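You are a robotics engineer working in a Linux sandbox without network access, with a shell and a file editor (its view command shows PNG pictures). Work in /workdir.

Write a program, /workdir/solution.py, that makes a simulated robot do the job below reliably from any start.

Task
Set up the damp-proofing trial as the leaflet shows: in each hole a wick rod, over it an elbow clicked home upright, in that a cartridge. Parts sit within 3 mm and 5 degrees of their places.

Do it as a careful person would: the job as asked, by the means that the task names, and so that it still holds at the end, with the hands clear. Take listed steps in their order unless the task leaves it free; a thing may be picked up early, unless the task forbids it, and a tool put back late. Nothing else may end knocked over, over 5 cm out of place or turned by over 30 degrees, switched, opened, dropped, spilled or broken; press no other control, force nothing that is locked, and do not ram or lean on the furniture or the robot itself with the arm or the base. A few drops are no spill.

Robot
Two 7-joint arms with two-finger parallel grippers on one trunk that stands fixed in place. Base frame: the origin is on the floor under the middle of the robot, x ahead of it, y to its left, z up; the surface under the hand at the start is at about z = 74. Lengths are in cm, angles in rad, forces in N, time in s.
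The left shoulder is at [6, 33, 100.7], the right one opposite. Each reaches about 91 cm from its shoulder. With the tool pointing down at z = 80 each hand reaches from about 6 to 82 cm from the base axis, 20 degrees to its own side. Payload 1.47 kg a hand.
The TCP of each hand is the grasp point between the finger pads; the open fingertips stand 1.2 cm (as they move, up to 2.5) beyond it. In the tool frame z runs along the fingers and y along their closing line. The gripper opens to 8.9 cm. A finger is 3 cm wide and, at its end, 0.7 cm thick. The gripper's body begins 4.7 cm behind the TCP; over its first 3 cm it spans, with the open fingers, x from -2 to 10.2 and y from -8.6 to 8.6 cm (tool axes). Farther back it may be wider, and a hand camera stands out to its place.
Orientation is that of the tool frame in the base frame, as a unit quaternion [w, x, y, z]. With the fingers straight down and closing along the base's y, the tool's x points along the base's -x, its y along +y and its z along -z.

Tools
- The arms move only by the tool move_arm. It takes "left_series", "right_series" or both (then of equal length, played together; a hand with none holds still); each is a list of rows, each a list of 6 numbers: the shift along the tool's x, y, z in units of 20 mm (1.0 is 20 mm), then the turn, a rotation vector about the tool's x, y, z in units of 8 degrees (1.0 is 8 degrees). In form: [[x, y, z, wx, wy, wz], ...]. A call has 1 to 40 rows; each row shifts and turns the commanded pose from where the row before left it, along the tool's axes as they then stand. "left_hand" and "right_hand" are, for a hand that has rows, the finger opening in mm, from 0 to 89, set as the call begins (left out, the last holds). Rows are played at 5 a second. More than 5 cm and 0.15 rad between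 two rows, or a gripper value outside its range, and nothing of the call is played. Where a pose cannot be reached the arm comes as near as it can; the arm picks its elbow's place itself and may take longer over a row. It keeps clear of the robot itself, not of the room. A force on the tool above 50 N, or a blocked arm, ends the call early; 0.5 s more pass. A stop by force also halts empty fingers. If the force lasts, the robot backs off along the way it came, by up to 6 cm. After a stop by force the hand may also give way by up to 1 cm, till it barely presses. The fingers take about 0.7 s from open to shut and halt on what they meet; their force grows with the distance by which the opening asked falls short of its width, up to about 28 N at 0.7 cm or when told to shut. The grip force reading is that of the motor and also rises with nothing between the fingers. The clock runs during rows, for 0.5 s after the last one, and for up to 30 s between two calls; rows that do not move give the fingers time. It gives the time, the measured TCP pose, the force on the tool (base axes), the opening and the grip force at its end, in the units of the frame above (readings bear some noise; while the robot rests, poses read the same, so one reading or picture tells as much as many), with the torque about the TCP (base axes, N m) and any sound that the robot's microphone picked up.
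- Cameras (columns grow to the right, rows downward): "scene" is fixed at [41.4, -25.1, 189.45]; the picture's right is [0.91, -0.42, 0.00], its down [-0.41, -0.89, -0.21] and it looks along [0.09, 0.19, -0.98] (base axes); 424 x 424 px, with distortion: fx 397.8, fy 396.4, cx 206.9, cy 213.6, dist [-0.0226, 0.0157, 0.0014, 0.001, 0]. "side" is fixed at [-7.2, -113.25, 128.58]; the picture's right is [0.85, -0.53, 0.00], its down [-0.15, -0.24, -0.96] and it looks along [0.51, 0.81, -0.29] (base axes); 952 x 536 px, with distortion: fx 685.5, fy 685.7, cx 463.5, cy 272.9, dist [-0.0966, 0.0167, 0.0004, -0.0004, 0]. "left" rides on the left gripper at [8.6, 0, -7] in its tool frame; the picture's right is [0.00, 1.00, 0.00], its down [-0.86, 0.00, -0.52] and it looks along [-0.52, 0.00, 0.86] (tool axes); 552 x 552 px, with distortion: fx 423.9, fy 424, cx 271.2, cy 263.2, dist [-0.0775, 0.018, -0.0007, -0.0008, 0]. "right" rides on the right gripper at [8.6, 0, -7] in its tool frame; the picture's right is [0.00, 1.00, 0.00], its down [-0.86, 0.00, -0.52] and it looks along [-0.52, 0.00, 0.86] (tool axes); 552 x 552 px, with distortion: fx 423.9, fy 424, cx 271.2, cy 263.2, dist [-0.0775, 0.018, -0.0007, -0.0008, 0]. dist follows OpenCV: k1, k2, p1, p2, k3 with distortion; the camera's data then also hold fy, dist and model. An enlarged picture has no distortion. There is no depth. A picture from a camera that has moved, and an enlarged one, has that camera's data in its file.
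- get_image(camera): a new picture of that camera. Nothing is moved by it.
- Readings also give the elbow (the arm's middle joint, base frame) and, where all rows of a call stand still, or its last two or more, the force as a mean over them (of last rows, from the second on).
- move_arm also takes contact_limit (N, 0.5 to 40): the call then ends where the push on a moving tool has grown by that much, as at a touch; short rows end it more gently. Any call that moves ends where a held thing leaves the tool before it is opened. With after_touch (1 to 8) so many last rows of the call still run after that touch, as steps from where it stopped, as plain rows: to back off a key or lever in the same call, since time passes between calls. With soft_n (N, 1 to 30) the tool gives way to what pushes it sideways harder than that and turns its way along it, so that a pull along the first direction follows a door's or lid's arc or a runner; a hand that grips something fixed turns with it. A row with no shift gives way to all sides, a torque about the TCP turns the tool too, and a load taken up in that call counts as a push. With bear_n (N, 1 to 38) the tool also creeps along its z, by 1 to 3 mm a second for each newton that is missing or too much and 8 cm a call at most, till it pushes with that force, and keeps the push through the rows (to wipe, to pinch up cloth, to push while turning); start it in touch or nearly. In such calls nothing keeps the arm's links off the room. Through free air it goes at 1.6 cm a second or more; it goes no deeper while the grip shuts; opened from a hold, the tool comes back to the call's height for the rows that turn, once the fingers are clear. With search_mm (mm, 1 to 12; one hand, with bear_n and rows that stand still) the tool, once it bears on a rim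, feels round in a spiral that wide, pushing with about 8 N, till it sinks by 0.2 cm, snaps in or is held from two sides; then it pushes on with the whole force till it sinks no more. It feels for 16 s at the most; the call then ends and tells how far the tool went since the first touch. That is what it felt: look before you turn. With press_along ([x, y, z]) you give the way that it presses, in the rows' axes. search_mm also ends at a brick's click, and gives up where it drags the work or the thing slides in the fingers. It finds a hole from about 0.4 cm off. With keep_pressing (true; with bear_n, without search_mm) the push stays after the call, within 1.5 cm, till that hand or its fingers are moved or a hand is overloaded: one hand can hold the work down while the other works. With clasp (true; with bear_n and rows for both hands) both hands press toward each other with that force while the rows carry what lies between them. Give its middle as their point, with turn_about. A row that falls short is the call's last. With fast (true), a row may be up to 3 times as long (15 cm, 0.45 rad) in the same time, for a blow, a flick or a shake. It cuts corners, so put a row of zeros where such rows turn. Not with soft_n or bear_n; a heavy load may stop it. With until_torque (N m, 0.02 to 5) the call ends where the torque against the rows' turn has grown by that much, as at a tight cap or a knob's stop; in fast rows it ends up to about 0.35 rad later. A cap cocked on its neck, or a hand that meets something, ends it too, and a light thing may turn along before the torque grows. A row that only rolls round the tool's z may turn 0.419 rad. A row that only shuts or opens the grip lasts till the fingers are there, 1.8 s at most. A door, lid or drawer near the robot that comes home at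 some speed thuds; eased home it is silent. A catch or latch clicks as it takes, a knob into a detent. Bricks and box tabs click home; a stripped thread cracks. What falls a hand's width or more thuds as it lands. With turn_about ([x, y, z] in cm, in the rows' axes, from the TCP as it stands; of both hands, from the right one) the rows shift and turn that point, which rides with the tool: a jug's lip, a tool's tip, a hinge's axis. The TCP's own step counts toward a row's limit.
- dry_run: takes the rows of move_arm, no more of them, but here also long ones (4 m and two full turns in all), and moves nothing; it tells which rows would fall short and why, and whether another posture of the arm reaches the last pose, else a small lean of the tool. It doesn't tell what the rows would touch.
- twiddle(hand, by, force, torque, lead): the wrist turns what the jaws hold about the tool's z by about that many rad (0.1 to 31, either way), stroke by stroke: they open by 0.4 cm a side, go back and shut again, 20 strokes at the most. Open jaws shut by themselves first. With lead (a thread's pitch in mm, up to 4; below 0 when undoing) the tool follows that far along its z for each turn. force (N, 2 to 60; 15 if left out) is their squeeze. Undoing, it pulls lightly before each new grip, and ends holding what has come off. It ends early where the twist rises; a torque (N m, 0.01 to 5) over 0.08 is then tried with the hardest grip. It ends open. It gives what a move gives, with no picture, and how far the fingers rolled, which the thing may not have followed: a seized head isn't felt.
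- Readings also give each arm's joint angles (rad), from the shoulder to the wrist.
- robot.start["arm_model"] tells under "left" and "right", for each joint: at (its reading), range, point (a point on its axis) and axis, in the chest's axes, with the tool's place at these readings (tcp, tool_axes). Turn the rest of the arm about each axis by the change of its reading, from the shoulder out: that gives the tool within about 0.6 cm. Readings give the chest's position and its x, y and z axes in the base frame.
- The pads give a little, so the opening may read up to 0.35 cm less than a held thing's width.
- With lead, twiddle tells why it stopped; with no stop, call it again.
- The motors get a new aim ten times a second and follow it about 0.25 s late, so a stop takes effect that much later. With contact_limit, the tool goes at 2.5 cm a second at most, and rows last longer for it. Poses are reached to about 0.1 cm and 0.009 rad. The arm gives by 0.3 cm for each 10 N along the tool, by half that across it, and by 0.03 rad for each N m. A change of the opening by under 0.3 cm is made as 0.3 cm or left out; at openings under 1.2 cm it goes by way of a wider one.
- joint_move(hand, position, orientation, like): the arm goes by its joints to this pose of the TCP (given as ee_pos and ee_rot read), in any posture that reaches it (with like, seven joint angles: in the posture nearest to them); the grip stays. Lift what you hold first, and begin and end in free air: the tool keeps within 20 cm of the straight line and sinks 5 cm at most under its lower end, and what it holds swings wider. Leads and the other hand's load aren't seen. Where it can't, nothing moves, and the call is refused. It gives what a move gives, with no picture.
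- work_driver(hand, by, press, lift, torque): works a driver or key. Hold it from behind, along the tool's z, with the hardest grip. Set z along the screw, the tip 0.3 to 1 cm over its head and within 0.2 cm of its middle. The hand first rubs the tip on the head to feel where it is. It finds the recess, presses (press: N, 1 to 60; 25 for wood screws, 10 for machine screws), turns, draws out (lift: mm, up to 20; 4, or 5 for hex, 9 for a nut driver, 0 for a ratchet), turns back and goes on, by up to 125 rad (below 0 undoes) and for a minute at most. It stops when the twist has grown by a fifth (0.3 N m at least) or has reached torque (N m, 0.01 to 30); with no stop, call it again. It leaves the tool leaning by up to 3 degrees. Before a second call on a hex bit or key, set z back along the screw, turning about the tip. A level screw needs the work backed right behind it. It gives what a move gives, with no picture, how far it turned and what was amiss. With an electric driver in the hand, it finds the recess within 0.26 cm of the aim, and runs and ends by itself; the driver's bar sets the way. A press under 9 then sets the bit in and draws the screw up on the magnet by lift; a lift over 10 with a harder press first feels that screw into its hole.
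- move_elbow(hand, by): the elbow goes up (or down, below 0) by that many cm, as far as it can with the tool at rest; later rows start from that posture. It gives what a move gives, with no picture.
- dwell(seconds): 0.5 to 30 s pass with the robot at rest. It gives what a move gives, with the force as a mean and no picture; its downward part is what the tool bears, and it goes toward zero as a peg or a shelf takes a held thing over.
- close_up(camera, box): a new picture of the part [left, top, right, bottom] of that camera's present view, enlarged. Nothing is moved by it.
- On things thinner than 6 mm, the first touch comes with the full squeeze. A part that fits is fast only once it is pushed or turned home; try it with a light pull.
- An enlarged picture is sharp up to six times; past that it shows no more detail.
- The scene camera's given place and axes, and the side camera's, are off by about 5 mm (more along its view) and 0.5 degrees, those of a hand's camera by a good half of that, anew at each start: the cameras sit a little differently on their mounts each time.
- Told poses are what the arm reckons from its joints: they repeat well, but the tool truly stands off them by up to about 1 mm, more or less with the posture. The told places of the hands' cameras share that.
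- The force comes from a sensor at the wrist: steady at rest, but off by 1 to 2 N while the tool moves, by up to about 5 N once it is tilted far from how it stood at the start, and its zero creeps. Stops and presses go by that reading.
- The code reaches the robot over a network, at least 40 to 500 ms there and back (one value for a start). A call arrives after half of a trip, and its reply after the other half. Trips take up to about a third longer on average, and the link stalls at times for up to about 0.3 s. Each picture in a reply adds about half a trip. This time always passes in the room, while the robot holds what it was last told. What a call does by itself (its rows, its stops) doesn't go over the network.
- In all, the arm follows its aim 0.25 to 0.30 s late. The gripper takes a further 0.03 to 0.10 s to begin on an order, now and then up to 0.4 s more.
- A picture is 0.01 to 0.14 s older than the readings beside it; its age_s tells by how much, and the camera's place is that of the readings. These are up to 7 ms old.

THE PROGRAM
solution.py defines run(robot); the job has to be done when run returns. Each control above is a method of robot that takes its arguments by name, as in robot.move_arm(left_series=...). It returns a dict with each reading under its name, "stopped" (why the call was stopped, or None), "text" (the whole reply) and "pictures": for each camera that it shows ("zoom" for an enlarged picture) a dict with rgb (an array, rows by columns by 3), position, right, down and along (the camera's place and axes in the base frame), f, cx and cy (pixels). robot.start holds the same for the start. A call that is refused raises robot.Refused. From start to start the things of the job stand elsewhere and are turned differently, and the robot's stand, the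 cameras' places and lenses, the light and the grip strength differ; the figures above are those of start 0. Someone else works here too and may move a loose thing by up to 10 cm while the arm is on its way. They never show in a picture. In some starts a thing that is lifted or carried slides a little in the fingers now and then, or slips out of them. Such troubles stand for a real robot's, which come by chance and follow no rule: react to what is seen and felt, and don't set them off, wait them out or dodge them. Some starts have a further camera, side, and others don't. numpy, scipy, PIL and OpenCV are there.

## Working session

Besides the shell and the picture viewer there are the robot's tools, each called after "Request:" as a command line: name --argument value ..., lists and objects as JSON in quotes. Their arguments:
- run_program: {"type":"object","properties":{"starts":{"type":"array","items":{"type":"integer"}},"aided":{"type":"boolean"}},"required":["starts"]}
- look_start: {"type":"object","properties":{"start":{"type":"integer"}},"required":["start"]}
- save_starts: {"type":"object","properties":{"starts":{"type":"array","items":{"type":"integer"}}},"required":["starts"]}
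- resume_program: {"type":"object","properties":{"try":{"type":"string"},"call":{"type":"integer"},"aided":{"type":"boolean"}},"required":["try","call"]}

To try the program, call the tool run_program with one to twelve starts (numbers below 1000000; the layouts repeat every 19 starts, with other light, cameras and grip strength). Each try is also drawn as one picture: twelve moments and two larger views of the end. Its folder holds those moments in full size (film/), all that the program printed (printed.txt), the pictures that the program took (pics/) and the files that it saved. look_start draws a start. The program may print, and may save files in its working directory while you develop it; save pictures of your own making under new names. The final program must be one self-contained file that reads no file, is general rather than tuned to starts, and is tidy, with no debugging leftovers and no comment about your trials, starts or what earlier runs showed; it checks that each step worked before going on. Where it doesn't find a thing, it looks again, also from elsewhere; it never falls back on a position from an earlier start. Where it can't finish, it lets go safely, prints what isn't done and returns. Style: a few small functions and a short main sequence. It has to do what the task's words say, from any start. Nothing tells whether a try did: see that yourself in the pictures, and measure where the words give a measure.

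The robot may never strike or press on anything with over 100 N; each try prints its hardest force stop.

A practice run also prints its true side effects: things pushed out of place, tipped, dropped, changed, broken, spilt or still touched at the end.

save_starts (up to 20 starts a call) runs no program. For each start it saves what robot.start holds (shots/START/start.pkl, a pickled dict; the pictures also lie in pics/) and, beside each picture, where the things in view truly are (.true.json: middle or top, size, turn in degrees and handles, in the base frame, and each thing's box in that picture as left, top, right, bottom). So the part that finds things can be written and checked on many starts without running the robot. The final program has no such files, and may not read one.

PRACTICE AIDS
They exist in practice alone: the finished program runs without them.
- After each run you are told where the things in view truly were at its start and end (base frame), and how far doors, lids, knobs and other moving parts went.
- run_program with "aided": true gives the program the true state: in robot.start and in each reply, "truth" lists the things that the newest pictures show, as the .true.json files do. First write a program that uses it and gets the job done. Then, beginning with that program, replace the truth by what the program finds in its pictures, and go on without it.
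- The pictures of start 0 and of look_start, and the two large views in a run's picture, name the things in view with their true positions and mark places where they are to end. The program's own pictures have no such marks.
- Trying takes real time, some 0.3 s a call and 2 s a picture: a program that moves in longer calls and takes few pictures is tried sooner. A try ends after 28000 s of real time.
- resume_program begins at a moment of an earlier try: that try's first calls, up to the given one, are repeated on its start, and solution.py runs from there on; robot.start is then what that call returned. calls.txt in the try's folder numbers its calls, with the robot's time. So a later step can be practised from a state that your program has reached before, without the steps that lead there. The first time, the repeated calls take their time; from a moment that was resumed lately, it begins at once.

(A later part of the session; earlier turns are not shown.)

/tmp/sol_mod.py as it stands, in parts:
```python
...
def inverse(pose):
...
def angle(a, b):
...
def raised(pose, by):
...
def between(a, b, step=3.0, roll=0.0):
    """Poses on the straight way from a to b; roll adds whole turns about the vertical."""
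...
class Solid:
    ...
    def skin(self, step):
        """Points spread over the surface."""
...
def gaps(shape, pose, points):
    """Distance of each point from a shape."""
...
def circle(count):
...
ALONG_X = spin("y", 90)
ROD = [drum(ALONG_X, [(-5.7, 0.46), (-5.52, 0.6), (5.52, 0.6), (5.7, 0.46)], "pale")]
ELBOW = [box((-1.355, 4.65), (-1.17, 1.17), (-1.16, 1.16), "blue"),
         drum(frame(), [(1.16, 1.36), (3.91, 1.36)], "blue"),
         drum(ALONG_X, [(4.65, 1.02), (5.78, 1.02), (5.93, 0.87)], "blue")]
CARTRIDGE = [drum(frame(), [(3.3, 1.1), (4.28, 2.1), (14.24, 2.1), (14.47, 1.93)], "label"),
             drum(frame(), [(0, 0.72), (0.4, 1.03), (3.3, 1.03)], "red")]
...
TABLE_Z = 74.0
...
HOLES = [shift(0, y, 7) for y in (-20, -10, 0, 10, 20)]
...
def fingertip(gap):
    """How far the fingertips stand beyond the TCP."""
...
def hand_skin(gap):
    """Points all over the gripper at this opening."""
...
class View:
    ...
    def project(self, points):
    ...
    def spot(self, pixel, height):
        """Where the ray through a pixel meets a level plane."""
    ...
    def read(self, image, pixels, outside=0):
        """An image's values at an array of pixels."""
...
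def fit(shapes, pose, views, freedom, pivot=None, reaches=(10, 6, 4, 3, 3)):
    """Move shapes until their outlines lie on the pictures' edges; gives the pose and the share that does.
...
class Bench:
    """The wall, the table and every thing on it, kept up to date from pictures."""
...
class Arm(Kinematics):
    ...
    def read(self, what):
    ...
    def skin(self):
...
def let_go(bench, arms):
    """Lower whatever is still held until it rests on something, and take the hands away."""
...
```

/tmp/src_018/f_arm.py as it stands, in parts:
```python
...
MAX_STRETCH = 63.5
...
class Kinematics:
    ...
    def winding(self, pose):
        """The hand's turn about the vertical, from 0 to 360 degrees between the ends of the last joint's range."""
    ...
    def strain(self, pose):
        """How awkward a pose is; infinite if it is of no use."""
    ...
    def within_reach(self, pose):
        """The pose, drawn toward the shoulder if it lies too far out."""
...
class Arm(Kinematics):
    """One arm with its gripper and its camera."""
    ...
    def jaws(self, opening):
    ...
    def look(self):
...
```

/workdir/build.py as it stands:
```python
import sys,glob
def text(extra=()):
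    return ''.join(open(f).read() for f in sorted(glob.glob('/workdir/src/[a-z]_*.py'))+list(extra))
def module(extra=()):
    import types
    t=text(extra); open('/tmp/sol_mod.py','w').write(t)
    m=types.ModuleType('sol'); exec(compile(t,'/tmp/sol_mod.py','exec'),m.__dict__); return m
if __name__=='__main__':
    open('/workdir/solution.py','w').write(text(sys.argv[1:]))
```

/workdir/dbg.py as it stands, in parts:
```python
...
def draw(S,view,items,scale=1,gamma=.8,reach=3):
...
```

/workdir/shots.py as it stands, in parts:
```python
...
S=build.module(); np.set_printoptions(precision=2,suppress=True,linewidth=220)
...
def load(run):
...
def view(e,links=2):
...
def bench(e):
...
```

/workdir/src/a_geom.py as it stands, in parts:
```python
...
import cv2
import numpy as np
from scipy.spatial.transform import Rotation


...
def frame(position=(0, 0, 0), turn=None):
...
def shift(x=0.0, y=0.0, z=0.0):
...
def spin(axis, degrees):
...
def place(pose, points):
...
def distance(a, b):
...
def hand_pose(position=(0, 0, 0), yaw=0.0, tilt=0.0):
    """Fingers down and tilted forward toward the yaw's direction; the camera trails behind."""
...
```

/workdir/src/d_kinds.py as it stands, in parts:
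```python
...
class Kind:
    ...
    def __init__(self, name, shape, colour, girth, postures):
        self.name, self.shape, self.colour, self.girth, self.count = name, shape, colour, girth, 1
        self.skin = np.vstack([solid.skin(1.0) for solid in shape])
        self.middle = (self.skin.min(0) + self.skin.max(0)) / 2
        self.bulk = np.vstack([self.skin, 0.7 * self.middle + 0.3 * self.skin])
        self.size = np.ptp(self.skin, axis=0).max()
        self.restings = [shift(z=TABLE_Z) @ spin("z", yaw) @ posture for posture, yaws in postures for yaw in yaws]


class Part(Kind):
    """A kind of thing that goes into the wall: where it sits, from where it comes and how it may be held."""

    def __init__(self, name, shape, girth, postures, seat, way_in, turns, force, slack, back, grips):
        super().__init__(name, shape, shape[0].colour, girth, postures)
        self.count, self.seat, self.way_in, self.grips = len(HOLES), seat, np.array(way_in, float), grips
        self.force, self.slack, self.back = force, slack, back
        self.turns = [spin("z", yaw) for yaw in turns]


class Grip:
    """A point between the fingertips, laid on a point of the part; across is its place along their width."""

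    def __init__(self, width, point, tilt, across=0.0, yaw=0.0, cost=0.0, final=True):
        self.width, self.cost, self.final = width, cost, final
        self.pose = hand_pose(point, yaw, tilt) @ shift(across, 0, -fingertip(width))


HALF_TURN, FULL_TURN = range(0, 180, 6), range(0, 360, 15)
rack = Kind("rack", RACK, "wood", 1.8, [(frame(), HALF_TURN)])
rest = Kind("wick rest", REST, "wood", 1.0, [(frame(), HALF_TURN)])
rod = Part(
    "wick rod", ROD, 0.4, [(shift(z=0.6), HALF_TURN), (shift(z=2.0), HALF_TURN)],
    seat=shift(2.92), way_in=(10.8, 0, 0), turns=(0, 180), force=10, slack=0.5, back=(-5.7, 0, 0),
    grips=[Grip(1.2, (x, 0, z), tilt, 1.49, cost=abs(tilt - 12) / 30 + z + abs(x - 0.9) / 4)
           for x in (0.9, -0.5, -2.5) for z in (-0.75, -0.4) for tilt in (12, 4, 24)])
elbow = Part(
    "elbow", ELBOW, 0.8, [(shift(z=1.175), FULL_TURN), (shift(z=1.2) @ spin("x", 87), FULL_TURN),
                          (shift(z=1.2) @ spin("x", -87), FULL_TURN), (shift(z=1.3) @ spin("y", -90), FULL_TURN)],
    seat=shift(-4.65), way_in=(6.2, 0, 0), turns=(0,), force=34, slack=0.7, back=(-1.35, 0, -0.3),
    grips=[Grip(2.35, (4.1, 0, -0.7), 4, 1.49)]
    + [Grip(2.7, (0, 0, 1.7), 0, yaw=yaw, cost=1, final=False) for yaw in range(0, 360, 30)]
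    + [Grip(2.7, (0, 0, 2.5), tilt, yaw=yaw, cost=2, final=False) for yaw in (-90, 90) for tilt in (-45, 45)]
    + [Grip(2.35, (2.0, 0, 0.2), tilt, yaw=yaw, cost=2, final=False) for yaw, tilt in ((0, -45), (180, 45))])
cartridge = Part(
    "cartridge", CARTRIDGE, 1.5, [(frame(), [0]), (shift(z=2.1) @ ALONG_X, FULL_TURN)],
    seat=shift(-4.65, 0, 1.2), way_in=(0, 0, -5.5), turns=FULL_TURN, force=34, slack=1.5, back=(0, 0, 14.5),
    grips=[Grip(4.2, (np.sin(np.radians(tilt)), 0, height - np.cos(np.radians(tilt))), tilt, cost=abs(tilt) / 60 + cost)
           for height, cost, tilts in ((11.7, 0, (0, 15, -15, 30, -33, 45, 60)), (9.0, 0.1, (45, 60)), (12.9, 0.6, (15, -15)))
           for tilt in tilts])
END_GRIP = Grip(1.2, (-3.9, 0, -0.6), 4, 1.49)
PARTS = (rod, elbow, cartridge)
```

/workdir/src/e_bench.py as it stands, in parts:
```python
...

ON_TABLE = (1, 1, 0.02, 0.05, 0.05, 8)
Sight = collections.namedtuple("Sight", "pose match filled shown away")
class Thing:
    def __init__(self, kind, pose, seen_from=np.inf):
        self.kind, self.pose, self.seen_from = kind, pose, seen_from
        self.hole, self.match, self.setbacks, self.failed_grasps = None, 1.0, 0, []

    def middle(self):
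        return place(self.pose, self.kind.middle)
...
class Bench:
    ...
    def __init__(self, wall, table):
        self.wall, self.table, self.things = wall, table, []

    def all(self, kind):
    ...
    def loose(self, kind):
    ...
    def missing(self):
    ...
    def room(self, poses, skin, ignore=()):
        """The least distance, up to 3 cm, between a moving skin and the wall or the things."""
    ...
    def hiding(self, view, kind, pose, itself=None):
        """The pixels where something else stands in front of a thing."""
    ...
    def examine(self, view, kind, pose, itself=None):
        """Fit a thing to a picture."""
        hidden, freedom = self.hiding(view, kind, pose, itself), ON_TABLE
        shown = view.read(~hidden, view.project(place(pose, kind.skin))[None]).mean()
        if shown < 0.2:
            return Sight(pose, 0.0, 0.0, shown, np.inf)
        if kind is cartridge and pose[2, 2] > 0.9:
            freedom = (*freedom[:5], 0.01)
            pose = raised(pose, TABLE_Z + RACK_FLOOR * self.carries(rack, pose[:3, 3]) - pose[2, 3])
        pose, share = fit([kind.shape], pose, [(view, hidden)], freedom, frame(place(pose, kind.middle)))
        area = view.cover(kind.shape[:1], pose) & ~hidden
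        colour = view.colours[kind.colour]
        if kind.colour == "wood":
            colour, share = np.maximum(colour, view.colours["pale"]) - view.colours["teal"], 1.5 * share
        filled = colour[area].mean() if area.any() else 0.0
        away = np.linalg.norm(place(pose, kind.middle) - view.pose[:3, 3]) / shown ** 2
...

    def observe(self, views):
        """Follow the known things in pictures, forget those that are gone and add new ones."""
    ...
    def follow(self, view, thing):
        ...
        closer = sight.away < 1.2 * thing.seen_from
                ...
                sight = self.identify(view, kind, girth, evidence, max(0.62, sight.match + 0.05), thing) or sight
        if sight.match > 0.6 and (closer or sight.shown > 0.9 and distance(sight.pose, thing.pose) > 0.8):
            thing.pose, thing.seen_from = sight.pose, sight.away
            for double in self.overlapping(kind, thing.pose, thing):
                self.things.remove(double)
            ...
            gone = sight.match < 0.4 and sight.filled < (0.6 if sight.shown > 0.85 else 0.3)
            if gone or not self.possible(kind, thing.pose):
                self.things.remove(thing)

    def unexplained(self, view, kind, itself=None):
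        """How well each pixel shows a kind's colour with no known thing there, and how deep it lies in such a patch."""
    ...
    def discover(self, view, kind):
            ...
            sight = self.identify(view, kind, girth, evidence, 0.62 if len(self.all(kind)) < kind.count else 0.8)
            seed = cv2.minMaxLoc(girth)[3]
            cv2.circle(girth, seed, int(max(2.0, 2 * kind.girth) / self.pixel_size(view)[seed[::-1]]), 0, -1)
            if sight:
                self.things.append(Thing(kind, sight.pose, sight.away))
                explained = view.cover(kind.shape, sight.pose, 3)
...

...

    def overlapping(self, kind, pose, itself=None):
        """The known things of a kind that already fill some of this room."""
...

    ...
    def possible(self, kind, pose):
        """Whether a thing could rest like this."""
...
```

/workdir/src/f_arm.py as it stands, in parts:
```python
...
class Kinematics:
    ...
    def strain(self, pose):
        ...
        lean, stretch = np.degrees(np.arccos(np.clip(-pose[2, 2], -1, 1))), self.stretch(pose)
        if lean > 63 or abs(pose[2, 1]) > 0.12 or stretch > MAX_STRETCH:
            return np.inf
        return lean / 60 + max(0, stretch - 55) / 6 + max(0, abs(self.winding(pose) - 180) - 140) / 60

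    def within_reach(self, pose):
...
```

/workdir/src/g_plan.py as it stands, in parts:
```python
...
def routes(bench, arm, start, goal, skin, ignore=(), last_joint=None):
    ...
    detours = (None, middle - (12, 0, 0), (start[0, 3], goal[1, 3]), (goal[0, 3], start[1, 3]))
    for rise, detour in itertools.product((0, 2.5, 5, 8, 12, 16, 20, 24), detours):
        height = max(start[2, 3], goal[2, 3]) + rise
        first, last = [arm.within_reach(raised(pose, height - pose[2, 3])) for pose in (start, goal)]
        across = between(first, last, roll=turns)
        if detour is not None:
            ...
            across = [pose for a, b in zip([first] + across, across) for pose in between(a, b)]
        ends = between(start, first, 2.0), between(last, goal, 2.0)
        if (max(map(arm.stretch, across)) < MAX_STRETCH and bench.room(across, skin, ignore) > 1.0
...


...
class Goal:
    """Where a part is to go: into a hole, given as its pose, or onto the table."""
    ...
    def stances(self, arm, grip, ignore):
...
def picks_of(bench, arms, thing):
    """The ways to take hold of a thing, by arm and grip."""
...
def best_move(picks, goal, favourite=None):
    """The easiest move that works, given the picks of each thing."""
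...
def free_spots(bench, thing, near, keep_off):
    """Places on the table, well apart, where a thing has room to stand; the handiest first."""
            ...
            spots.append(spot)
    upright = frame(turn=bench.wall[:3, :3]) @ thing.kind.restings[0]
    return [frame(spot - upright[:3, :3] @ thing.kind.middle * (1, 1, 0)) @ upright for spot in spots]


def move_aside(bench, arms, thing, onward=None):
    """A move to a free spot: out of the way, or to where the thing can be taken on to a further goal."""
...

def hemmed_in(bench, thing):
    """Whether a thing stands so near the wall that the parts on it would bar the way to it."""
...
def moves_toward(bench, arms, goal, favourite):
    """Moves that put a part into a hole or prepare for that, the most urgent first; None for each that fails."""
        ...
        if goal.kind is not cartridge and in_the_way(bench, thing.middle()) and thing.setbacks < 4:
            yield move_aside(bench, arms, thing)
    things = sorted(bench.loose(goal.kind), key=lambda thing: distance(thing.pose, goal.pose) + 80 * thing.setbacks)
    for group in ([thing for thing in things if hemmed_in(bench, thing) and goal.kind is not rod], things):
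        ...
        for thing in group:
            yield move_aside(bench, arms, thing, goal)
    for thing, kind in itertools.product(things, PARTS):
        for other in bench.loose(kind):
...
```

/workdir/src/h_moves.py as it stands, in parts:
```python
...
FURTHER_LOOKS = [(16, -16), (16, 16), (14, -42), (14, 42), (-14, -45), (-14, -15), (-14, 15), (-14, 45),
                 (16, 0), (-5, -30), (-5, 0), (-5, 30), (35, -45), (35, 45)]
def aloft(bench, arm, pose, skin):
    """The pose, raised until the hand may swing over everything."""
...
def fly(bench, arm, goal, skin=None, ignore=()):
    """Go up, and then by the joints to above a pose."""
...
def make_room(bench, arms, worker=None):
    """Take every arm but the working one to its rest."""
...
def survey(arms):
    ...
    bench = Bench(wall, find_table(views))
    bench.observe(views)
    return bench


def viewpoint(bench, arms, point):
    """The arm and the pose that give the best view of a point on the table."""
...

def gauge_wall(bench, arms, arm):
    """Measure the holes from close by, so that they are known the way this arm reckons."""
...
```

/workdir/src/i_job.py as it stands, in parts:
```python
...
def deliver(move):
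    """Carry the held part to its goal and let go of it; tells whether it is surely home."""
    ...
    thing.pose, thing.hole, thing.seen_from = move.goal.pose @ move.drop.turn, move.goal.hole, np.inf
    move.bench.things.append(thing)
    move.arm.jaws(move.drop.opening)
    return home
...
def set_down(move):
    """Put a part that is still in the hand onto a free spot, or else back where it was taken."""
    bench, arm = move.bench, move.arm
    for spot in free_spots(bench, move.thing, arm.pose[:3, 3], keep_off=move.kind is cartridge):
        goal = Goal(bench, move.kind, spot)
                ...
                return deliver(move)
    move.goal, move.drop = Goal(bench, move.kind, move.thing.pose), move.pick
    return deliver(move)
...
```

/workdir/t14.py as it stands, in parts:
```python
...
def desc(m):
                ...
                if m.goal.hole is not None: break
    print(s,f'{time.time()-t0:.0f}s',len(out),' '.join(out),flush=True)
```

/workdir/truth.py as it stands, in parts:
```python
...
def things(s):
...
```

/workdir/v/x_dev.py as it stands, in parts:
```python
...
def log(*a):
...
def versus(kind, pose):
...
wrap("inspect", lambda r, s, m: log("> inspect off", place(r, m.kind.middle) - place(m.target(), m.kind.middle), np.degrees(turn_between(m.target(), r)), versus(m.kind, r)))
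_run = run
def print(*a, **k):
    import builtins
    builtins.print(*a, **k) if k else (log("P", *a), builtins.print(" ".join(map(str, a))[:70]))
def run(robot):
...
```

```bash
cd /workdir && mkdir -p v/bak && cp -r src v/bak/src_020 && python3 - <<'E'
import re
def sub(f,a,b,n=1):
    t=open(f).read(); assert t.count(a)>=1,(f,a); assert n!=1 or t.count(a)==1,(f,a,t.count(a)); open(f,'w').write(t.replace(a,b))
# ---- kinds
f='src/d_kinds.py'
sub(f,'''        self.restings = [shift(z=TABLE_Z) @ spin("z", yaw) @ posture for posture, yaws in postures for yaw in yaws]
''','''        self.postures = [shift(z=TABLE_Z) @ posture for posture, _ in postures]
        self.restings = [shift(z=TABLE_Z) @ spin("z", yaw) @ posture for posture, yaws in postures for yaw in yaws]
''')
sub(f,'''    def __init__(self, name, shape, girth, postures, seat, way_in, turns, force, slack, back, grips):''',
'''    def __init__(self, name, shape, girth, postures, rolls, seat, way_in, turns, force, slack, back, grips):''')
sub(f,'''        self.turns = [spin("z", yaw) for yaw in turns]
''','''        self.turns = [spin("z", yaw) for yaw in turns]
        slants = Rotation.from_euler("yz", list(itertools.product(range(-84, 85, 12), FULL_TURN)), degrees=True).as_matrix()
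        self.attitudes = np.vstack([slants @ roll[:3, :3] for roll in rolls])
''')
sub(f,'''    def __init__(self, width, point, tilt, across=0.0, yaw=0.0, cost=0.0, final=True):
        self.width, self.cost, self.final = width, cost, final
        self.pose = hand_pose(point, yaw, tilt) @ shift(across, 0, -fingertip(width))
''','''    def __init__(self, width, point, tilt, across=0.0, deeper=0.0, yaw=0.0, roll=0.0, cost=0.0, final=True):
        self.width, self.cost, self.final = width, cost, final
        self.pose = frame(point) @ spin("x", roll) @ hand_pose(yaw=yaw, tilt=tilt) @ shift(across, 0, deeper - fingertip(width))
''')
t=open(f).read(); i=t.index('rod = Part(')
t=t[:i]+'''rod = Part(
    "wick rod", ROD, 0.4, [(shift(z=0.6), HALF_TURN), (shift(z=2.0), HALF_TURN)], [frame()],
    seat=shift(2.92), way_in=(10.8, 0, 0), turns=(0, 180), force=10, slack=0.5, back=(-5.7, 0, 0),
    grips=[Grip(1.2, (x, 0, z), tilt, 1.49, cost=cost + abs(x - 0.6) / 4, final=x + 0.6 * (tilt == 0) < 1)
           for z, tilt, cost in ((-0.75, 4, 0), (-0.35, 12, 0.1), (-0.36, 0, 0.5)) for x in (0.6, 0.9, 0.1, -1, -2.5)])
elbow = Part(
    "elbow", ELBOW, 0.8, [(shift(z=1.175), FULL_TURN), (shift(z=1.2) @ spin("x", 87), FULL_TURN),
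                          (shift(z=1.2) @ spin("x", -87), FULL_TURN), (shift(z=1.3) @ spin("y", -90), FULL_TURN)],
    [spin("x", roll) for roll in range(0, 360, 20)],
    seat=shift(-4.65), way_in=(6.2, 0, 0), turns=(0,), force=34, slack=0.7, back=(-1.35, 0, -0.3),
    grips=[Grip(2.35, (4.1, 0, -0.7), 4, 1.49)]
    + [Grip(2.7, (0, 0, 1.7), 0, yaw=yaw, cost=1, final=False) for yaw in range(0, 360, 30)]
    + [Grip(2.7, (0, 0, 2.5), tilt, yaw=yaw, cost=2, final=False) for yaw in (-90, 90) for tilt in (-45, 45)]
    + [Grip(2.35, (2.0, 0, 0.2), tilt, yaw=yaw, cost=2, final=False) for yaw, tilt in ((0, -45), (180, 45))]
    + [Grip(2.35, (2.0, 0, 0), 0, 0, 0.6, yaw, 180, cost=3, final=False) for yaw in (0, 180)]
    + [Grip(width, point, 0, 0, 0.55, yaw + half, roll, cost=3, final=False) for roll in (-90, 90) for half in (0, 180)
       for width, point, yaw in ((2.35, (3.2, 0, 0), 0), (2.7, (0, 0, 2.95), 90))])
cartridge = Part(
    "cartridge", CARTRIDGE, 1.5, [(frame(), [0]), (shift(z=2.1) @ ALONG_X, FULL_TURN)], [ALONG_X],
    seat=shift(-4.65, 0, 1.2), way_in=(0, 0, -5.5), turns=FULL_TURN, force=34, slack=1.5, back=(0, 0, 14.5),
    grips=[Grip(4.2, (0, 0, height), tilt, deeper=1, cost=abs(tilt) / 60 + cost)
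           for height, cost, tilts in ((11.7, 0, (0, 15, -15, 30, -33, 45, 60)), (9.0, 0.1, (45, 60)), (12.9, 0.6, (15, -15)))
           for tilt in tilts]
    + [Grip(4.2, (0, 0, height), tilt, deeper=1, cost=2 + abs(height - 9) / 4, final=False)
       for height in (9, 6.5, 12) for tilt in (90, -90, 120, -60)])
END_GRIP = Grip(1.2, (-3.9, 0, -0.6), 4, 1.49)
PARTS = (rod, elbow, cartridge)
'''
open(f,'w').write(t)
sub('src/a_geom.py','import numpy as np\n','import numpy as np\nfrom scipy import ndimage\n')
# ---- bench
f='src/e_bench.py'
sub(f,'ON_TABLE = (1, 1, 0.02, 0.05, 0.05, 8)','ON_TABLE, ANY_WAY = (1, 1, 0.02, 0.05, 0.05, 8), (1, 1, 1, 10, 10, 10)')
sub(f,'''        self.hole, self.match, self.setbacks, self.failed_grasps = None, 1.0, 0, []
''','''        self.hole, self.match, self.setbacks, self.failed_grasps = None, 1.0, 0, []
        self.doubtful, self.propped = True, False
''')
sub(f,'''        self.wall, self.table, self.things = wall, table, []''','''        self.wall, self.table, self.things, self.patches = wall, table, [], []''')
sub(f,'if kind is cartridge and pose[2, 2] > 0.9:','if kind is cartridge and pose[2, 2] > 0.99:')
sub(f,'''        if sight.match > 0.6 and (closer or sight.shown > 0.9 and distance(sight.pose, thing.pose) > 0.8):
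            thing.pose, thing.seen_from = sight.pose, sight.away
''','''        moved = gaps(kind.shape, thing.pose, place(sight.pose, kind.skin)).max() > 0.8
        if sight.match > 0.6 and (closer or sight.shown > 0.9 and moved):
            thing.pose, thing.seen_from, thing.doubtful = sight.pose, sight.away, thing.doubtful or moved
''')
sub(f,'if gone or not self.possible(kind, thing.pose):','if gone or not (thing.propped or self.possible(kind, thing.pose)):')
sub(f,'''            seed = cv2.minMaxLoc(girth)[3]
            cv2.circle(''','''            seed = cv2.minMaxLoc(girth)[3]
            if not sight and kind in PARTS:
                self.patches.append((girth.max() / kind.girth, kind, view.spot(seed, TABLE_Z + 3)))
            cv2.circle(''')
sub(f,'''    def overlapping(self,''','''    def locate(self, views, kind, near, itself=None):
        """Find a part near a point from several views, however it may lie."""
        def gauged(pose, freedom):
            hidden = [(view, self.hiding(view, kind, pose, itself)) for view in views]
            return fit([kind.shape], pose, hidden, freedom, frame(place(pose, kind.middle)), (16, 10, 6, 4, 3, 3))

        guesses = carve_poses(views, [self.unexplained(view, kind, itself)[0] for view in views], kind, near)
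        pose, share = max([gauged(guess, ANY_WAY) for guess in guesses] + [(None, 0)], key=lambda guess: guess[1])
        resting, resting_share = gauged(itself.pose, ON_TABLE) if itself else (None, 0)
        if resting_share > max(0.6, share - 0.07):
            itself.pose = resting
        elif share > 0.6 and not self.overlapping(kind, pose, itself):
            thing = itself or Thing(kind, pose)
            thing.pose, thing.seen_from, thing.doubtful, thing.propped = pose, 36.0, False, True
            self.things += [thing] * (itself is None)

    def overlapping(self,''')
t=open(f).read()
t+='''

def carve_poses(views, evidences, kind, near):
    """Poses of a part that best fill the room which shows its colour in all views."""
    origin, count = np.r_[near[:2] - 14, TABLE_Z], (71, 71, 52)
    cells = origin + 0.4 * np.indices(count).reshape(3, count[0], -1).transpose(1, 2, 0)
    votes = sum(view.read(evidence, view.project(cells)) for view, evidence in zip(views, evidences)).reshape(count)
    labels, found = ndimage.label(votes > 1.3)
    if not found:
        return []
    lump = labels == 1 + np.bincount(labels.ravel())[1:].argmax()
    centre = origin + 0.4 * np.argwhere(lump).mean(0)
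    body = np.vstack([solid.skin(1.5) for solid in kind.shape if solid.colour == kind.colour])
    points = centre + (body - body.mean(0)) @ kind.attitudes.transpose(0, 2, 1)
    scores = ndimage.map_coordinates(ndimage.gaussian_filter(votes, 1), ((points - origin) / 0.4).T, order=1, cval=-3).mean(0)
    return [frame(centre, turn) @ frame(-body.mean(0)) for turn in kind.attitudes[np.argsort(-scores)[:14]]]
'''
open(f,'w').write(t)
E
cat > t31.py <<'E'
from shots import *
import sys,time,itertools
def pick_views(run,point,last=26):
    sh=load(run); c=[]
    for e in sh[-last:]:
        if e['why'] not in('take_stock','look_at'): continue
        v=view(e); px=v.project(np.array(point,float)); d=v.pose[:3,3]-point
        if 60<px[0]<490 and 50<px[1]<420 and not v.hidden[int(px[1]),int(px[0])] and S.gaps(S.WALL,e['state']['wall'],np.linspace(point,v.pose[:3,3],30)).min()>0.5 and all(np.linalg.norm(v.pose[:3,3]-o.pose[:3,3])>8 for o in c): c.append(v)
    c.sort(key=lambda v:np.linalg.norm(v.pose[:3,3]-point))
    return c[:3],bench(sh[-1])
ims=[]
for r,k,p in ((0,S.rod,(53.1,-6.9,74.6)),(1,S.rod,(38.9,19.8,75.7)),(6,S.rod,(43.1,12.2,75.5)),(8,S.rod,(45.4,-2.1,75.4)),(3,S.elbow,(45.2,18,75.4)),(17,S.elbow,(48.4,11.8,76.7))):
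    vs,b=pick_views(f'020_start{r}',np.array(p)); t=b.loose(k)[0]; t0=time.time()
    b.locate(vs,k,t.middle(),t)
    print(r,len(vs),f'{time.time()-t0:.1f}s',t.propped,t.middle()-p,t.pose[:3,0],t.pose[:3,1],t.pose[:3,2])
    col=[]
    for v in vs:
        im=dbg.draw(S,v,[(k.shape,t.pose)],2); px=v.project(t.middle())*2
        col.append(cv2.getRectSubPix(im,(240,240),tuple(map(float,px))))
    ims.append(np.vstack(col+[col[0]*0]*(3-len(col))))
    pickle.dump(t.pose,open(f'v/pose_{r}.pkl','wb'))
cv2.imwrite('v/o.png',np.hstack(ims))
E
python3 t31.py
```

```text
0 3 0.4s False [ 0.17  0.01 -0.01] [ 1.  0. -0.] [-0.  1.  0.] [ 0. -0.  1.]
1 2 0.3s True [-0.13 -0.11 -0.15] [-0.97 -0.13  0.2 ] [ 0.14 -0.99  0.02] [0.19 0.04 0.98]
6 2 0.3s True [ 0.1   0.01 -0.02] [-0.99 -0.01  0.16] [ 0.01 -1.    0.  ] [0.16 0.   0.99]
8 3 0.6s True [ 0.04  0.07 -0.33] [-0.99 -0.02  0.15] [ 0.01 -1.   -0.07] [ 0.15 -0.06  0.99]
3 2 0.9s True [ 0.16 -0.15  0.2 ] [ 0.61  0.78 -0.15] [ 0.08 -0.25 -0.96] [-0.79  0.58 -0.22]
17 2 0.8s True [ 1.6  -0.44  1.62] [ 0.03 -0.03  1.  ] [-0.99 -0.16  0.02] [ 0.16 -0.99 -0.03]
```

View /workdir/v/o.png

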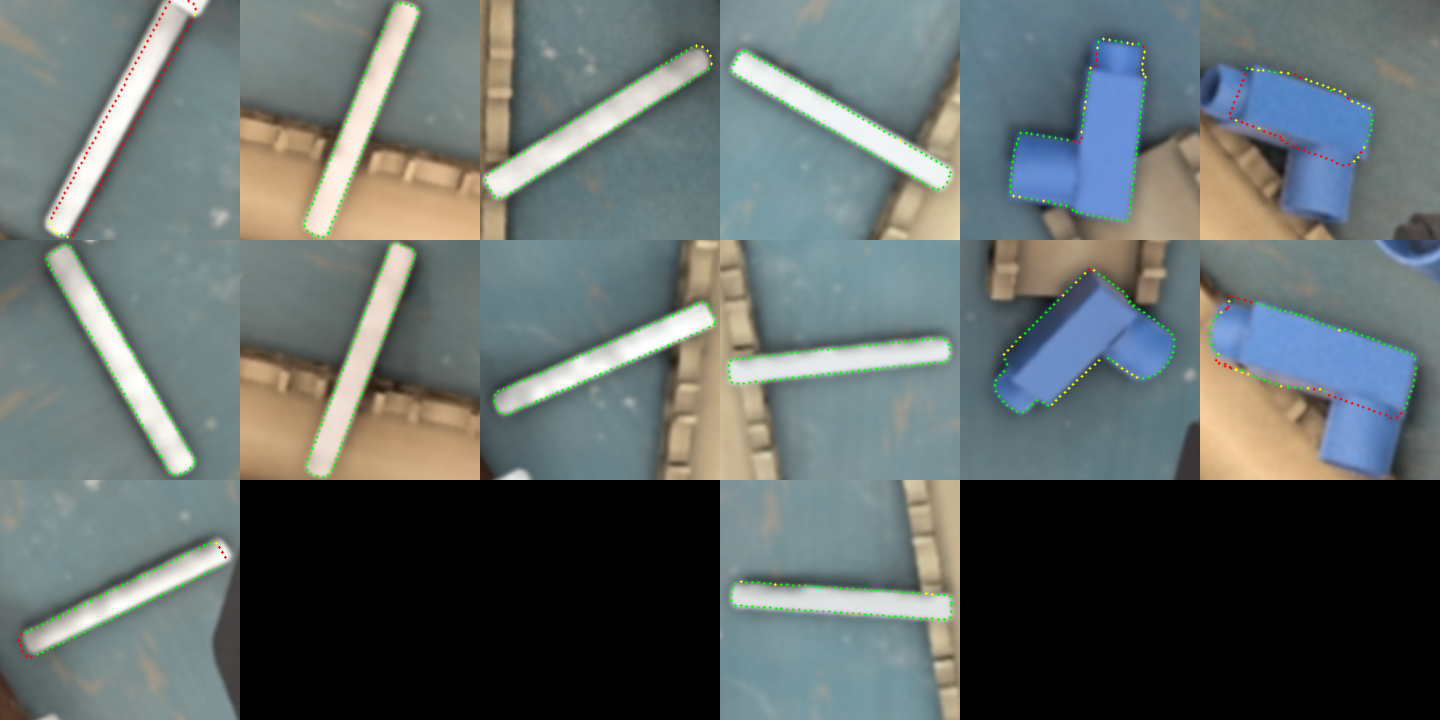

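```bash
cd /workdir && cat > ed.py <<'E'
def sub(f,a,b):
    t=open(f).read(); assert t.count(a)==1,(f,a,t.count(a)); open(f,'w').write(t.replace(a,b))
def block(f,first,nxt,new):
    t=open(f).read(); i=t.index(first); j=t.index(nxt,i+1) if nxt else len(t); open(f,'w').write(t[:i]+new+t[j:])
E
python3 - <<'E'
from ed import *
f='src/e_bench.py'
block(f,'    centre = origin + 0.4 * np.argwhere(lump).mean(0)',None,'''    votes = ndimage.gaussian_filter(votes, 1)
    body = np.vstack([solid.skin(1.5) for solid in kind.shape if solid.colour == kind.colour])
    spokes = (body - body.mean(0)) @ kind.attitudes.transpose(0, 2, 1)
    centres = np.argwhere(lump).mean(0) + list(itertools.product((-2, 0, 2), repeat=3))
    scores = np.array([ndimage.map_coordinates(votes, (centre + spokes / 0.4).T, order=0, cval=-3).mean(0) for centre in centres])
    return [frame(origin + 0.4 * centres[scores[:, n].argmax()], kind.attitudes[n]) @ frame(-body.mean(0))
            for n in np.argsort(-scores.max(0))[:14]]
''')
f='src/f_arm.py'
sub(f,'''        if lean > 63 or abs(pose[2, 1]) > 0.12 or stretch > MAX_STRETCH:
            return np.inf
        return lean / 60 + max(0, stretch - 55) / 6 + max(0, abs(self.winding(pose) - 180) - 140) / 60
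''','''        if lean > 63 or abs(pose[2, 1]) > 0.55 or stretch > MAX_STRETCH:
            return np.inf
        return lean / 60 + 4 * abs(pose[2, 1]) + max(0, stretch - 55) / 6 + max(0, abs(self.winding(pose) - 180) - 140) / 60
''')
f='src/g_plan.py'
sub(f,'''    for rise, detour in itertools.product((0, 2.5, 5, 8, 12, 16, 20, 24), detours):
        height = max(start[2, 3], goal[2, 3]) + rise
        first, last = [arm.within_reach(raised(pose, height - pose[2, 3])) for pose in (start, goal)]
''','''    overhung = bench.room(between(start, raised(start, 8), 1.0), skin, ignore) < tight
    starts = [start, frame(-6 * bench.wall[:3, 0]) @ start][:1 + overhung]
    for out, rise, detour in itertools.product(starts, (0, 2.5, 5, 8, 12, 16, 20, 24), detours):
        height = max(start[2, 3], goal[2, 3]) + rise
        first, last = [arm.within_reach(raised(pose, height - pose[2, 3])) for pose in (out, goal)]
''')
sub(f,'ends = between(start, first, 2.0), between(last, goal, 2.0)','ends = between(start, out, 1.0)[:-1] + between(out, first, 2.0), between(last, goal, 2.0)')
sub(f,'''    upright = frame(turn=bench.wall[:3, :3]) @ thing.kind.restings[0]
    return [frame(spot - upright[:3, :3] @ thing.kind.middle * (1, 1, 0)) @ upright for spot in spots]
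''','''    return spots


def table_goals(bench, thing, spots, posture, yaws=(0,)):
    """Goals that leave a thing in a posture on one of these spots."""
    for spot, yaw in itertools.product(spots, yaws):
        turned = frame(turn=bench.wall[:3, :3]) @ spin("z", yaw) @ posture
        pose = frame(spot - turned[:3, :3] @ thing.kind.middle * (1, 1, 0)) @ turned
        if bench.room([raised(pose, 0.7)], thing.kind.skin, [thing]) > 1:
            yield Goal(bench, thing.kind, pose)


def nearest_posture(thing):
    """The posture on the bare table that is most like the thing's present one."""
    if thing.kind is cartridge:
        return cartridge.postures[int(thing.pose[2, 2] < 0.7)]
    return max(thing.kind.postures, key=lambda posture: posture[2, :3] @ thing.pose[2, :3])
''')
block(f,'def move_aside(','def hemmed_in(','''def move_aside(bench, arms, thing, onward=None, as_it_lies=False):
    """A move to a free spot: out of the way, or to where the thing can be taken on to a further goal."""
    picks, home = {thing: picks_of(bench, arms, thing)}, thing.pose
    if not any(stance.opening for stances in picks[thing].values() for stance in stances):
        return None
    near = thing.middle() if onward is None else place(onward.pose, (-12, 0, 0)) * 0.6 + thing.middle() * 0.4
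    spots = free_spots(bench, thing, near, keep_off=onward is None)[:25]
    goals = (table_goals(bench, thing, spots[:12], nearest_posture(thing), QUARTERS) if as_it_lies
             else table_goals(bench, thing, spots, thing.kind.postures[0]))
    for goal in goals:
        move = best_move(picks, goal)
        if move and onward is not None:
            thing.pose = goal.pose
            move = (best_move({thing: picks_of(bench, arms, thing)}, onward)
                    or as_it_lies and move_aside(bench, arms, thing, onward)) and move
            thing.pose = home
        if move:
            return move
    return None


''')
sub(f,'''            yield move_aside(bench, arms, thing)
    things''','''            yield move_aside(bench, arms, thing) or move_aside(bench, arms, thing, as_it_lies=True)
    things''')
sub(f,'''            yield move_aside(bench, arms, thing, goal)
''','''            yield move_aside(bench, arms, thing, goal) or move_aside(bench, arms, thing, goal, as_it_lies=True)
''')
sub('src/d_kinds.py','HALF_TURN, FULL_TURN = range(0, 180, 6), range(0, 360, 15)','HALF_TURN, FULL_TURN, QUARTERS = range(0, 180, 6), range(0, 360, 15), range(0, 360, 90)')
f='src/i_job.py'
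block(f,'''    for spot in free_spots(bench, move.thing, arm.pose[:3, 3]''','    move.goal, move.drop = Goal(bench, move.kind, move.thing.pose)','''    spots = free_spots(bench, thing, arm.pose[:3, 3], keep_off=move.kind is cartridge)
    for posture in (move.kind.postures[0], nearest_posture(thing)):
        for goal in table_goals(bench, thing, spots, posture, (0, 90, 270)):
            for drop in sorted(goal.stances(arm, move.grip, []), key=lambda drop: drop.cost + angle(drop.pose, arm.pose) / 200):
                if drop.opening:
                    move.goal, move.drop = goal, drop
                    return deliver(move)
''')
sub(f,'''    bench, arm = move.bench, move.arm
    spots''','''    bench, arm, thing = move.bench, move.arm, move.thing
    spots''')
sub(f,'Goal(bench, move.kind, move.thing.pose), move.pick','Goal(bench, move.kind, thing.pose), move.pick')
sub(f,'''    move.bench.things.append(thing)
''','''    thing.propped = False
    move.bench.things.append(thing)
''')
f='src/h_moves.py'
sub(f,'''    bench.observe(views)
    return bench
''','''    bench.observe(views)
    for thing in bench.things:
        thing.doubtful = False
    return bench
''')
block(f,'def viewpoint(','def gauge_wall(','''def viewpoint(bench, arms, point, earlier):
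    """The arm and the pose that give the best view of a point, from another side than some earlier views."""
    best = (np.inf, None, None)
    for arm, yaw, tilt in itertools.product(arms, range(0, 360, 30), (-30, -15, 0, 15)):
        camera = hand_pose((0, 0, 0), yaw, tilt) @ arm.mount
        pose = hand_pose(point - camera[:3, 3] + camera[:3, 2] * 36 / camera[2, 2], yaw, tilt)
        pose = aloft(bench, arm, pose, hand_skin(8.9))
        x, y, z = place(inverse(pose @ arm.mount), point)
        eye = place(pose, arm.mount[:3, 3])
        cost = (arm.strain(pose) / 4 + 4 * (x ** 2 + y ** 2) / z ** 2 + z / 30 + 0.1 * arm.resting
                + max(0, 1.5 - bench.room([frame()], np.linspace(eye, point, 30)[:-5]))
                + sum(max(0, 3 - np.linalg.norm(eye - view.pose[:3, 3]) / 10) for view in earlier)
                + 9 * (bench.room([pose], hand_skin(8.9)) < 3))
        best = min(best, (cost, arm, pose), key=lambda option: option[0])
    return best[1:]


def look_at(bench, arms, point, count=1):
    """Views of a point, all taken by one arm."""
    views, choice = [], arms
    for _ in range(count):
        arm, pose = viewpoint(bench, choice, point, views)
        with contextlib.suppress(Setback):
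            make_room(bench, arms, arm)
            fly(bench, arm, pose)
            arm.jaws(8.9)
            views, choice = views + [arm.look()], [arm]
    return views


def study(bench, arms):
    """Look from three sides at parts that have turned up or moved, and at patches of a missing part's colour."""
    for thing in [thing for kind in PARTS for thing in bench.loose(kind) if thing.doubtful]:
        bench.locate(look_at(bench, arms, thing.middle(), 3), thing.kind, thing.middle(), thing)
    patches = sorted(bench.patches, key=lambda patch: -patch[0])
    for size, kind, point in [patch for patch in patches if len(bench.all(patch[1])) < patch[1].count][:1]:
        bench.locate(look_at(bench, arms, point, 3), kind, point)


def take_stock(bench, arms, near=None, thorough=False):
    """Look from further places for as long as a part is missing, first near where it was."""
    points = [place(bench.wall, (x, y, 3)) for x, y in FURTHER_LOOKS]
    if near is not None:
        points = sorted(points + [np.r_[near[:2], TABLE_Z + 3]], key=lambda point: np.linalg.norm(point[:2] - near[:2]))
    for point in points:
        bench.patches = []
        if thorough or bench.missing():
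            bench.observe(look_at(bench, arms, point))
        study(bench, arms)


''')
f='src/e_bench.py'
sub(f,'''        if resting_share > max(0.6, share - 0.07):
            itself.pose = resting
''','''        if resting_share > max(0.6, share - 0.07):
            itself.pose, itself.seen_from = resting, 36.0
''')
sub(f,'''        resting, resting_share = gauged(itself.pose, ON_TABLE) if itself else (None, 0)
''','''        resting, resting_share = gauged(itself.pose, ON_TABLE) if itself else (None, 0)
        if itself:
            itself.doubtful = False
''')
E
python3 t31.py; cat > t32.py <<'E'
from shots import *
import sys,t14,time
for r,k in ((0,S.rod),(1,S.rod),(6,S.rod),(8,S.rod),(3,S.elbow),(17,S.elbow)):
    b=bench(load(f'020_start{r}')[-1])
    class Rb: start=pickle.load(open(f'shots/{r}/start.pkl','rb'))
    arms=[S.Arm(Rb,n) for n in ('left','right')]
    t=b.loose(k)[0]; t.pose=pickle.load(open(f'v/pose_{r}.pkl','rb')); t0=time.time(); out=[]
    for _ in range(4):
        m=next(filter(None,S.moves_toward(b,arms,S.Goal(b,k,b.wall@S.HOLES[0]@k.seat,0),None)),None)
        if m is None: out.append('FAIL'); break
        out.append(t14.desc(m).replace('Lw','L').replace('Rw','R')+f'g{k.grips.index(m.grip)}'); m.thing.pose=m.goal.pose@m.drop.turn; m.thing.hole=m.goal.hole
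        if m.goal.hole is not None: break
    print(r,f'{time.time()-t0:.0f}s',out)
E
python3 t32.py
```

```text
0 3 0.6s False [ 0.17  0.01 -0.01] [ 1.  0. -0.] [-0.  1.  0.] [ 0. -0.  1.]
1 2 0.4s True [-0.13 -0.11 -0.15] [-0.97 -0.13  0.2 ] [ 0.14 -0.99  0.02] [0.19 0.04 0.98]
6 2 0.4s True [ 0.1   0.01 -0.03] [-0.99 -0.01  0.16] [ 0.01 -1.    0.  ] [0.16 0.   0.99]
8 3 0.6s True [ 0.04  0.07 -0.33] [-0.99 -0.02  0.15] [ 0.01 -1.   -0.07] [ 0.15 -0.06  0.99]
3 2 1.8s True [ 0.09 -0.1   0.14] [ 0.62  0.78 -0.06] [ 0.   -0.08 -1.  ] [-0.79  0.61 -0.05]
17 2 1.8s True [ 0.41 -1.34  1.85] [-0.    0.27  0.96] [-0.36  0.9  -0.25] [-0.93 -0.34  0.09]
0 4s ['R[53, -15][y0t-0>y-0t-0]g10', 'R0g12']
1 0s ['FAIL']
6 1s ['R0g0']
8 0s ['R0g2']
3 1s ['Le[45, 23][y142t-48>y90t45]g16', 'Le0g0']
17 1s ['Le[46, 44][y22t38>y0t-45]@g17', 'Le0@s61g0']
```

```bash
cd /workdir && sed -i 's/for x in (0.6, 0.9, 0.1, -1, -2.5)\]/for x in (0.6, 0.9, 0.1, -1, -2.5, 2, 3.3)]/' src/d_kinds.py && python3 t32.py && (timeout 550 python3 t14.py 0 3 7 8 13 17 | cut -c1-330)
```

```text
0 4s ['R[53, -15][y0t-0>y-0t-0]g14', 'R0g16']
1 1s ['L[39, 1][y8t-11>y0t-0]g20', 'L0g16']
6 1s ['R0g0']
8 0s ['R0g2']
3 1s ['Le[45, 23][y142t-48>y90t45]g16', 'Le0g0']
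17 1s ['Le[46, 44][y22t38>y0t-45]@g17', 'Le0@s61g0']
0 4s 19 Rc[61, -45][y60t0>y30t0] Lc[75, 37][y135t-15>y-180t-15] Lw4 Lw3 Lw2 Lw1 Rw0 Le[51, 31][y-12t0>y-30t0]@ Le4 Le3 Le2 Le1 Le[43, 25][y96t0>y120t0] Re0s61 Lc4[y-180t-15>y165t-15] Rc3[y-180t-15>y-135t-15] Rc2[y45t0>y90t0] Rc1[y75t0>y120t0] Rc0[y75t0>y105t0]
3 3s 19 Rc[57, -35][y105t0>y75t0] Rc[69, -35][y105t0>y75t0] Rc[79, -21][y-135t-15>y-165t-15]s60 Lw4@ Lw3 Lw2 Lw1 Lw0 Le4 Le3 Le2@ Le1@ Le[45, 23][y-76t45>y-90t45] Le0 Lc4[y120t-33>y-180t-33] Rc3[y-180t-33>y-135t-33] Rc2[y-105t-15>y-135t-15] Rc1[y75t0>y120t0] Rc0[y75t0>y105t0]
7 3s 19 Rc[39, -45][y120t0>y75t0] Rc[51, -45][y-60t0>y-105t0] Lw4 Lw3 Lw2 Lw1 Lw0 Le4 Le3@ Le2@ Le[35, 27][y-143t0>y-150t0] Le1 Le[37, -17][y86t-45>y90t-45] Le0 Lc4[y150t-15>y165t-15] Rc3[y-45t0>y0t0] Rc2[y105t0>y165t0] Rc1[y30t0>y75t0] Rc0[y-180t-15>y-165t-15]
8 2s 17 Lc[68, 32][y15t0>y60t0] Lw4 Lw3 Lw2 Lw1 Rw0 Le[46, 24][y41t0>y30t0] Le4 Re3 Le2 Le1 Re0s62 Rc4[y-180t-15>y-135t-15] Lc3[y105t0>y75t0] Rc2[y105t0>y165t0] Rc1[y30t0>y75t0] Rc0[y75t0>y105t0]
13 3s 19 Rc[50, -35][y-180t0>y135t0] Lc[64, 53][y30t0>y90t0] Lw4@ Lw3 Lw2 Lw1 Lw0 Le[32, 25][y-55t0>y-90t0] Le4 Le3 Le2@ Le1@ Le[28, 21][y-92t45>y-90t45] Le0 Lc4[y75t0>y60t0] Rc3[y-150t-15>y-105t-15] Rc2[y105t0>y150t0] Rc1[y-45t0>y0t0] Rc0[y120t0>y150t0]
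17 2s 17 Rc[69, -42][y105t0>y75t0] Rc[79, -26][y-135t-15>y-165t-15] Lw4 Lw3 Lw2 Rw1 Rw0 Le4 Le3 Le2@ Le1@ Le0@s61 Rc4[y-180t-33>y-135t-33] Rc3[y-180t-15>y-135t-15] Rc2[y135t-15>y-180t-15] Rc1[y75t0>y120t0] Rc0[y-180t-15>y-165t-15]
```

```bash
cd /workdir && cat > v/x_drop.py <<'E'


# ======== drop test
RNG = np.random.default_rng(int(abs(time.time() * 1e6)) % 10000000)
LEFT = {"wick rod": 2, "elbow": 2, "cartridge": 3}
_carry = carry
def carry(move):
    G["drop"] = move.kind.name if LEFT[move.kind.name] and RNG.random() < (0.3 if move.kind is cartridge and move.goal.hole is None else 0.45) else None
    try:
        return _carry(move)
    finally:
        G["drop"] = None
_follow = Arm.follow
def follow(self, way, **o):
    P = G.get("drop")
    if P is not None and len(way) > 6:
        G["drop"] = None; LEFT[P] -= 1
        k = int(RNG.integers(2, len(way) - 1))
        _follow(self, way[:k]); self.jaws(min(8.9, self.gap + 1.2)); self.jaws(0)
        log("> DROP at", self.pose[:3, 3])
        return "dropped for the test"
    return _follow(self, way, **o)
Arm.follow = follow
_fill, SKIP = fill, set()
def fill(bench, arms, kind, hole):
    if hole in SKIP: return
    elbow.force = 9 if hole == 2 else 34
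    try:
        _fill(bench, arms, kind, hole)
    except Setback as e:
        SKIP.add(hole); print("SKIP", kind.name, hole, e); log("> skip at shot", len(SHOTS)); let_go(bench, arms)
E
python3 - <<'E'
from ed import *
sub('v/x_dev.py','_run = run\n','''_locate = Bench.locate
def locate(self, views, kind, near, itself=None):
    n = len(self.things); _locate(self, views, kind, near, itself)
    t = itself or (self.things[-1] if len(self.things) > n else None)
    log("> locate", kind.name, len(views), "shot", len(SHOTS), "known" if itself else f"patch {near}", t and f"propped {t.propped} {versus(kind, t.pose)}")
Bench.locate = locate
_run = run
''')
sub('v/x_dev.py','builtins.print(" ".join(map(str, a))[:70]))','"for the test" in str(a) or builtins.print(" ".join(map(str, a))[:60]))')
E
python3 build.py v/x_dev.py v/x_drop.py && python3 -c "import solution"; rm -f log.txt
```

```text
(no output)
```

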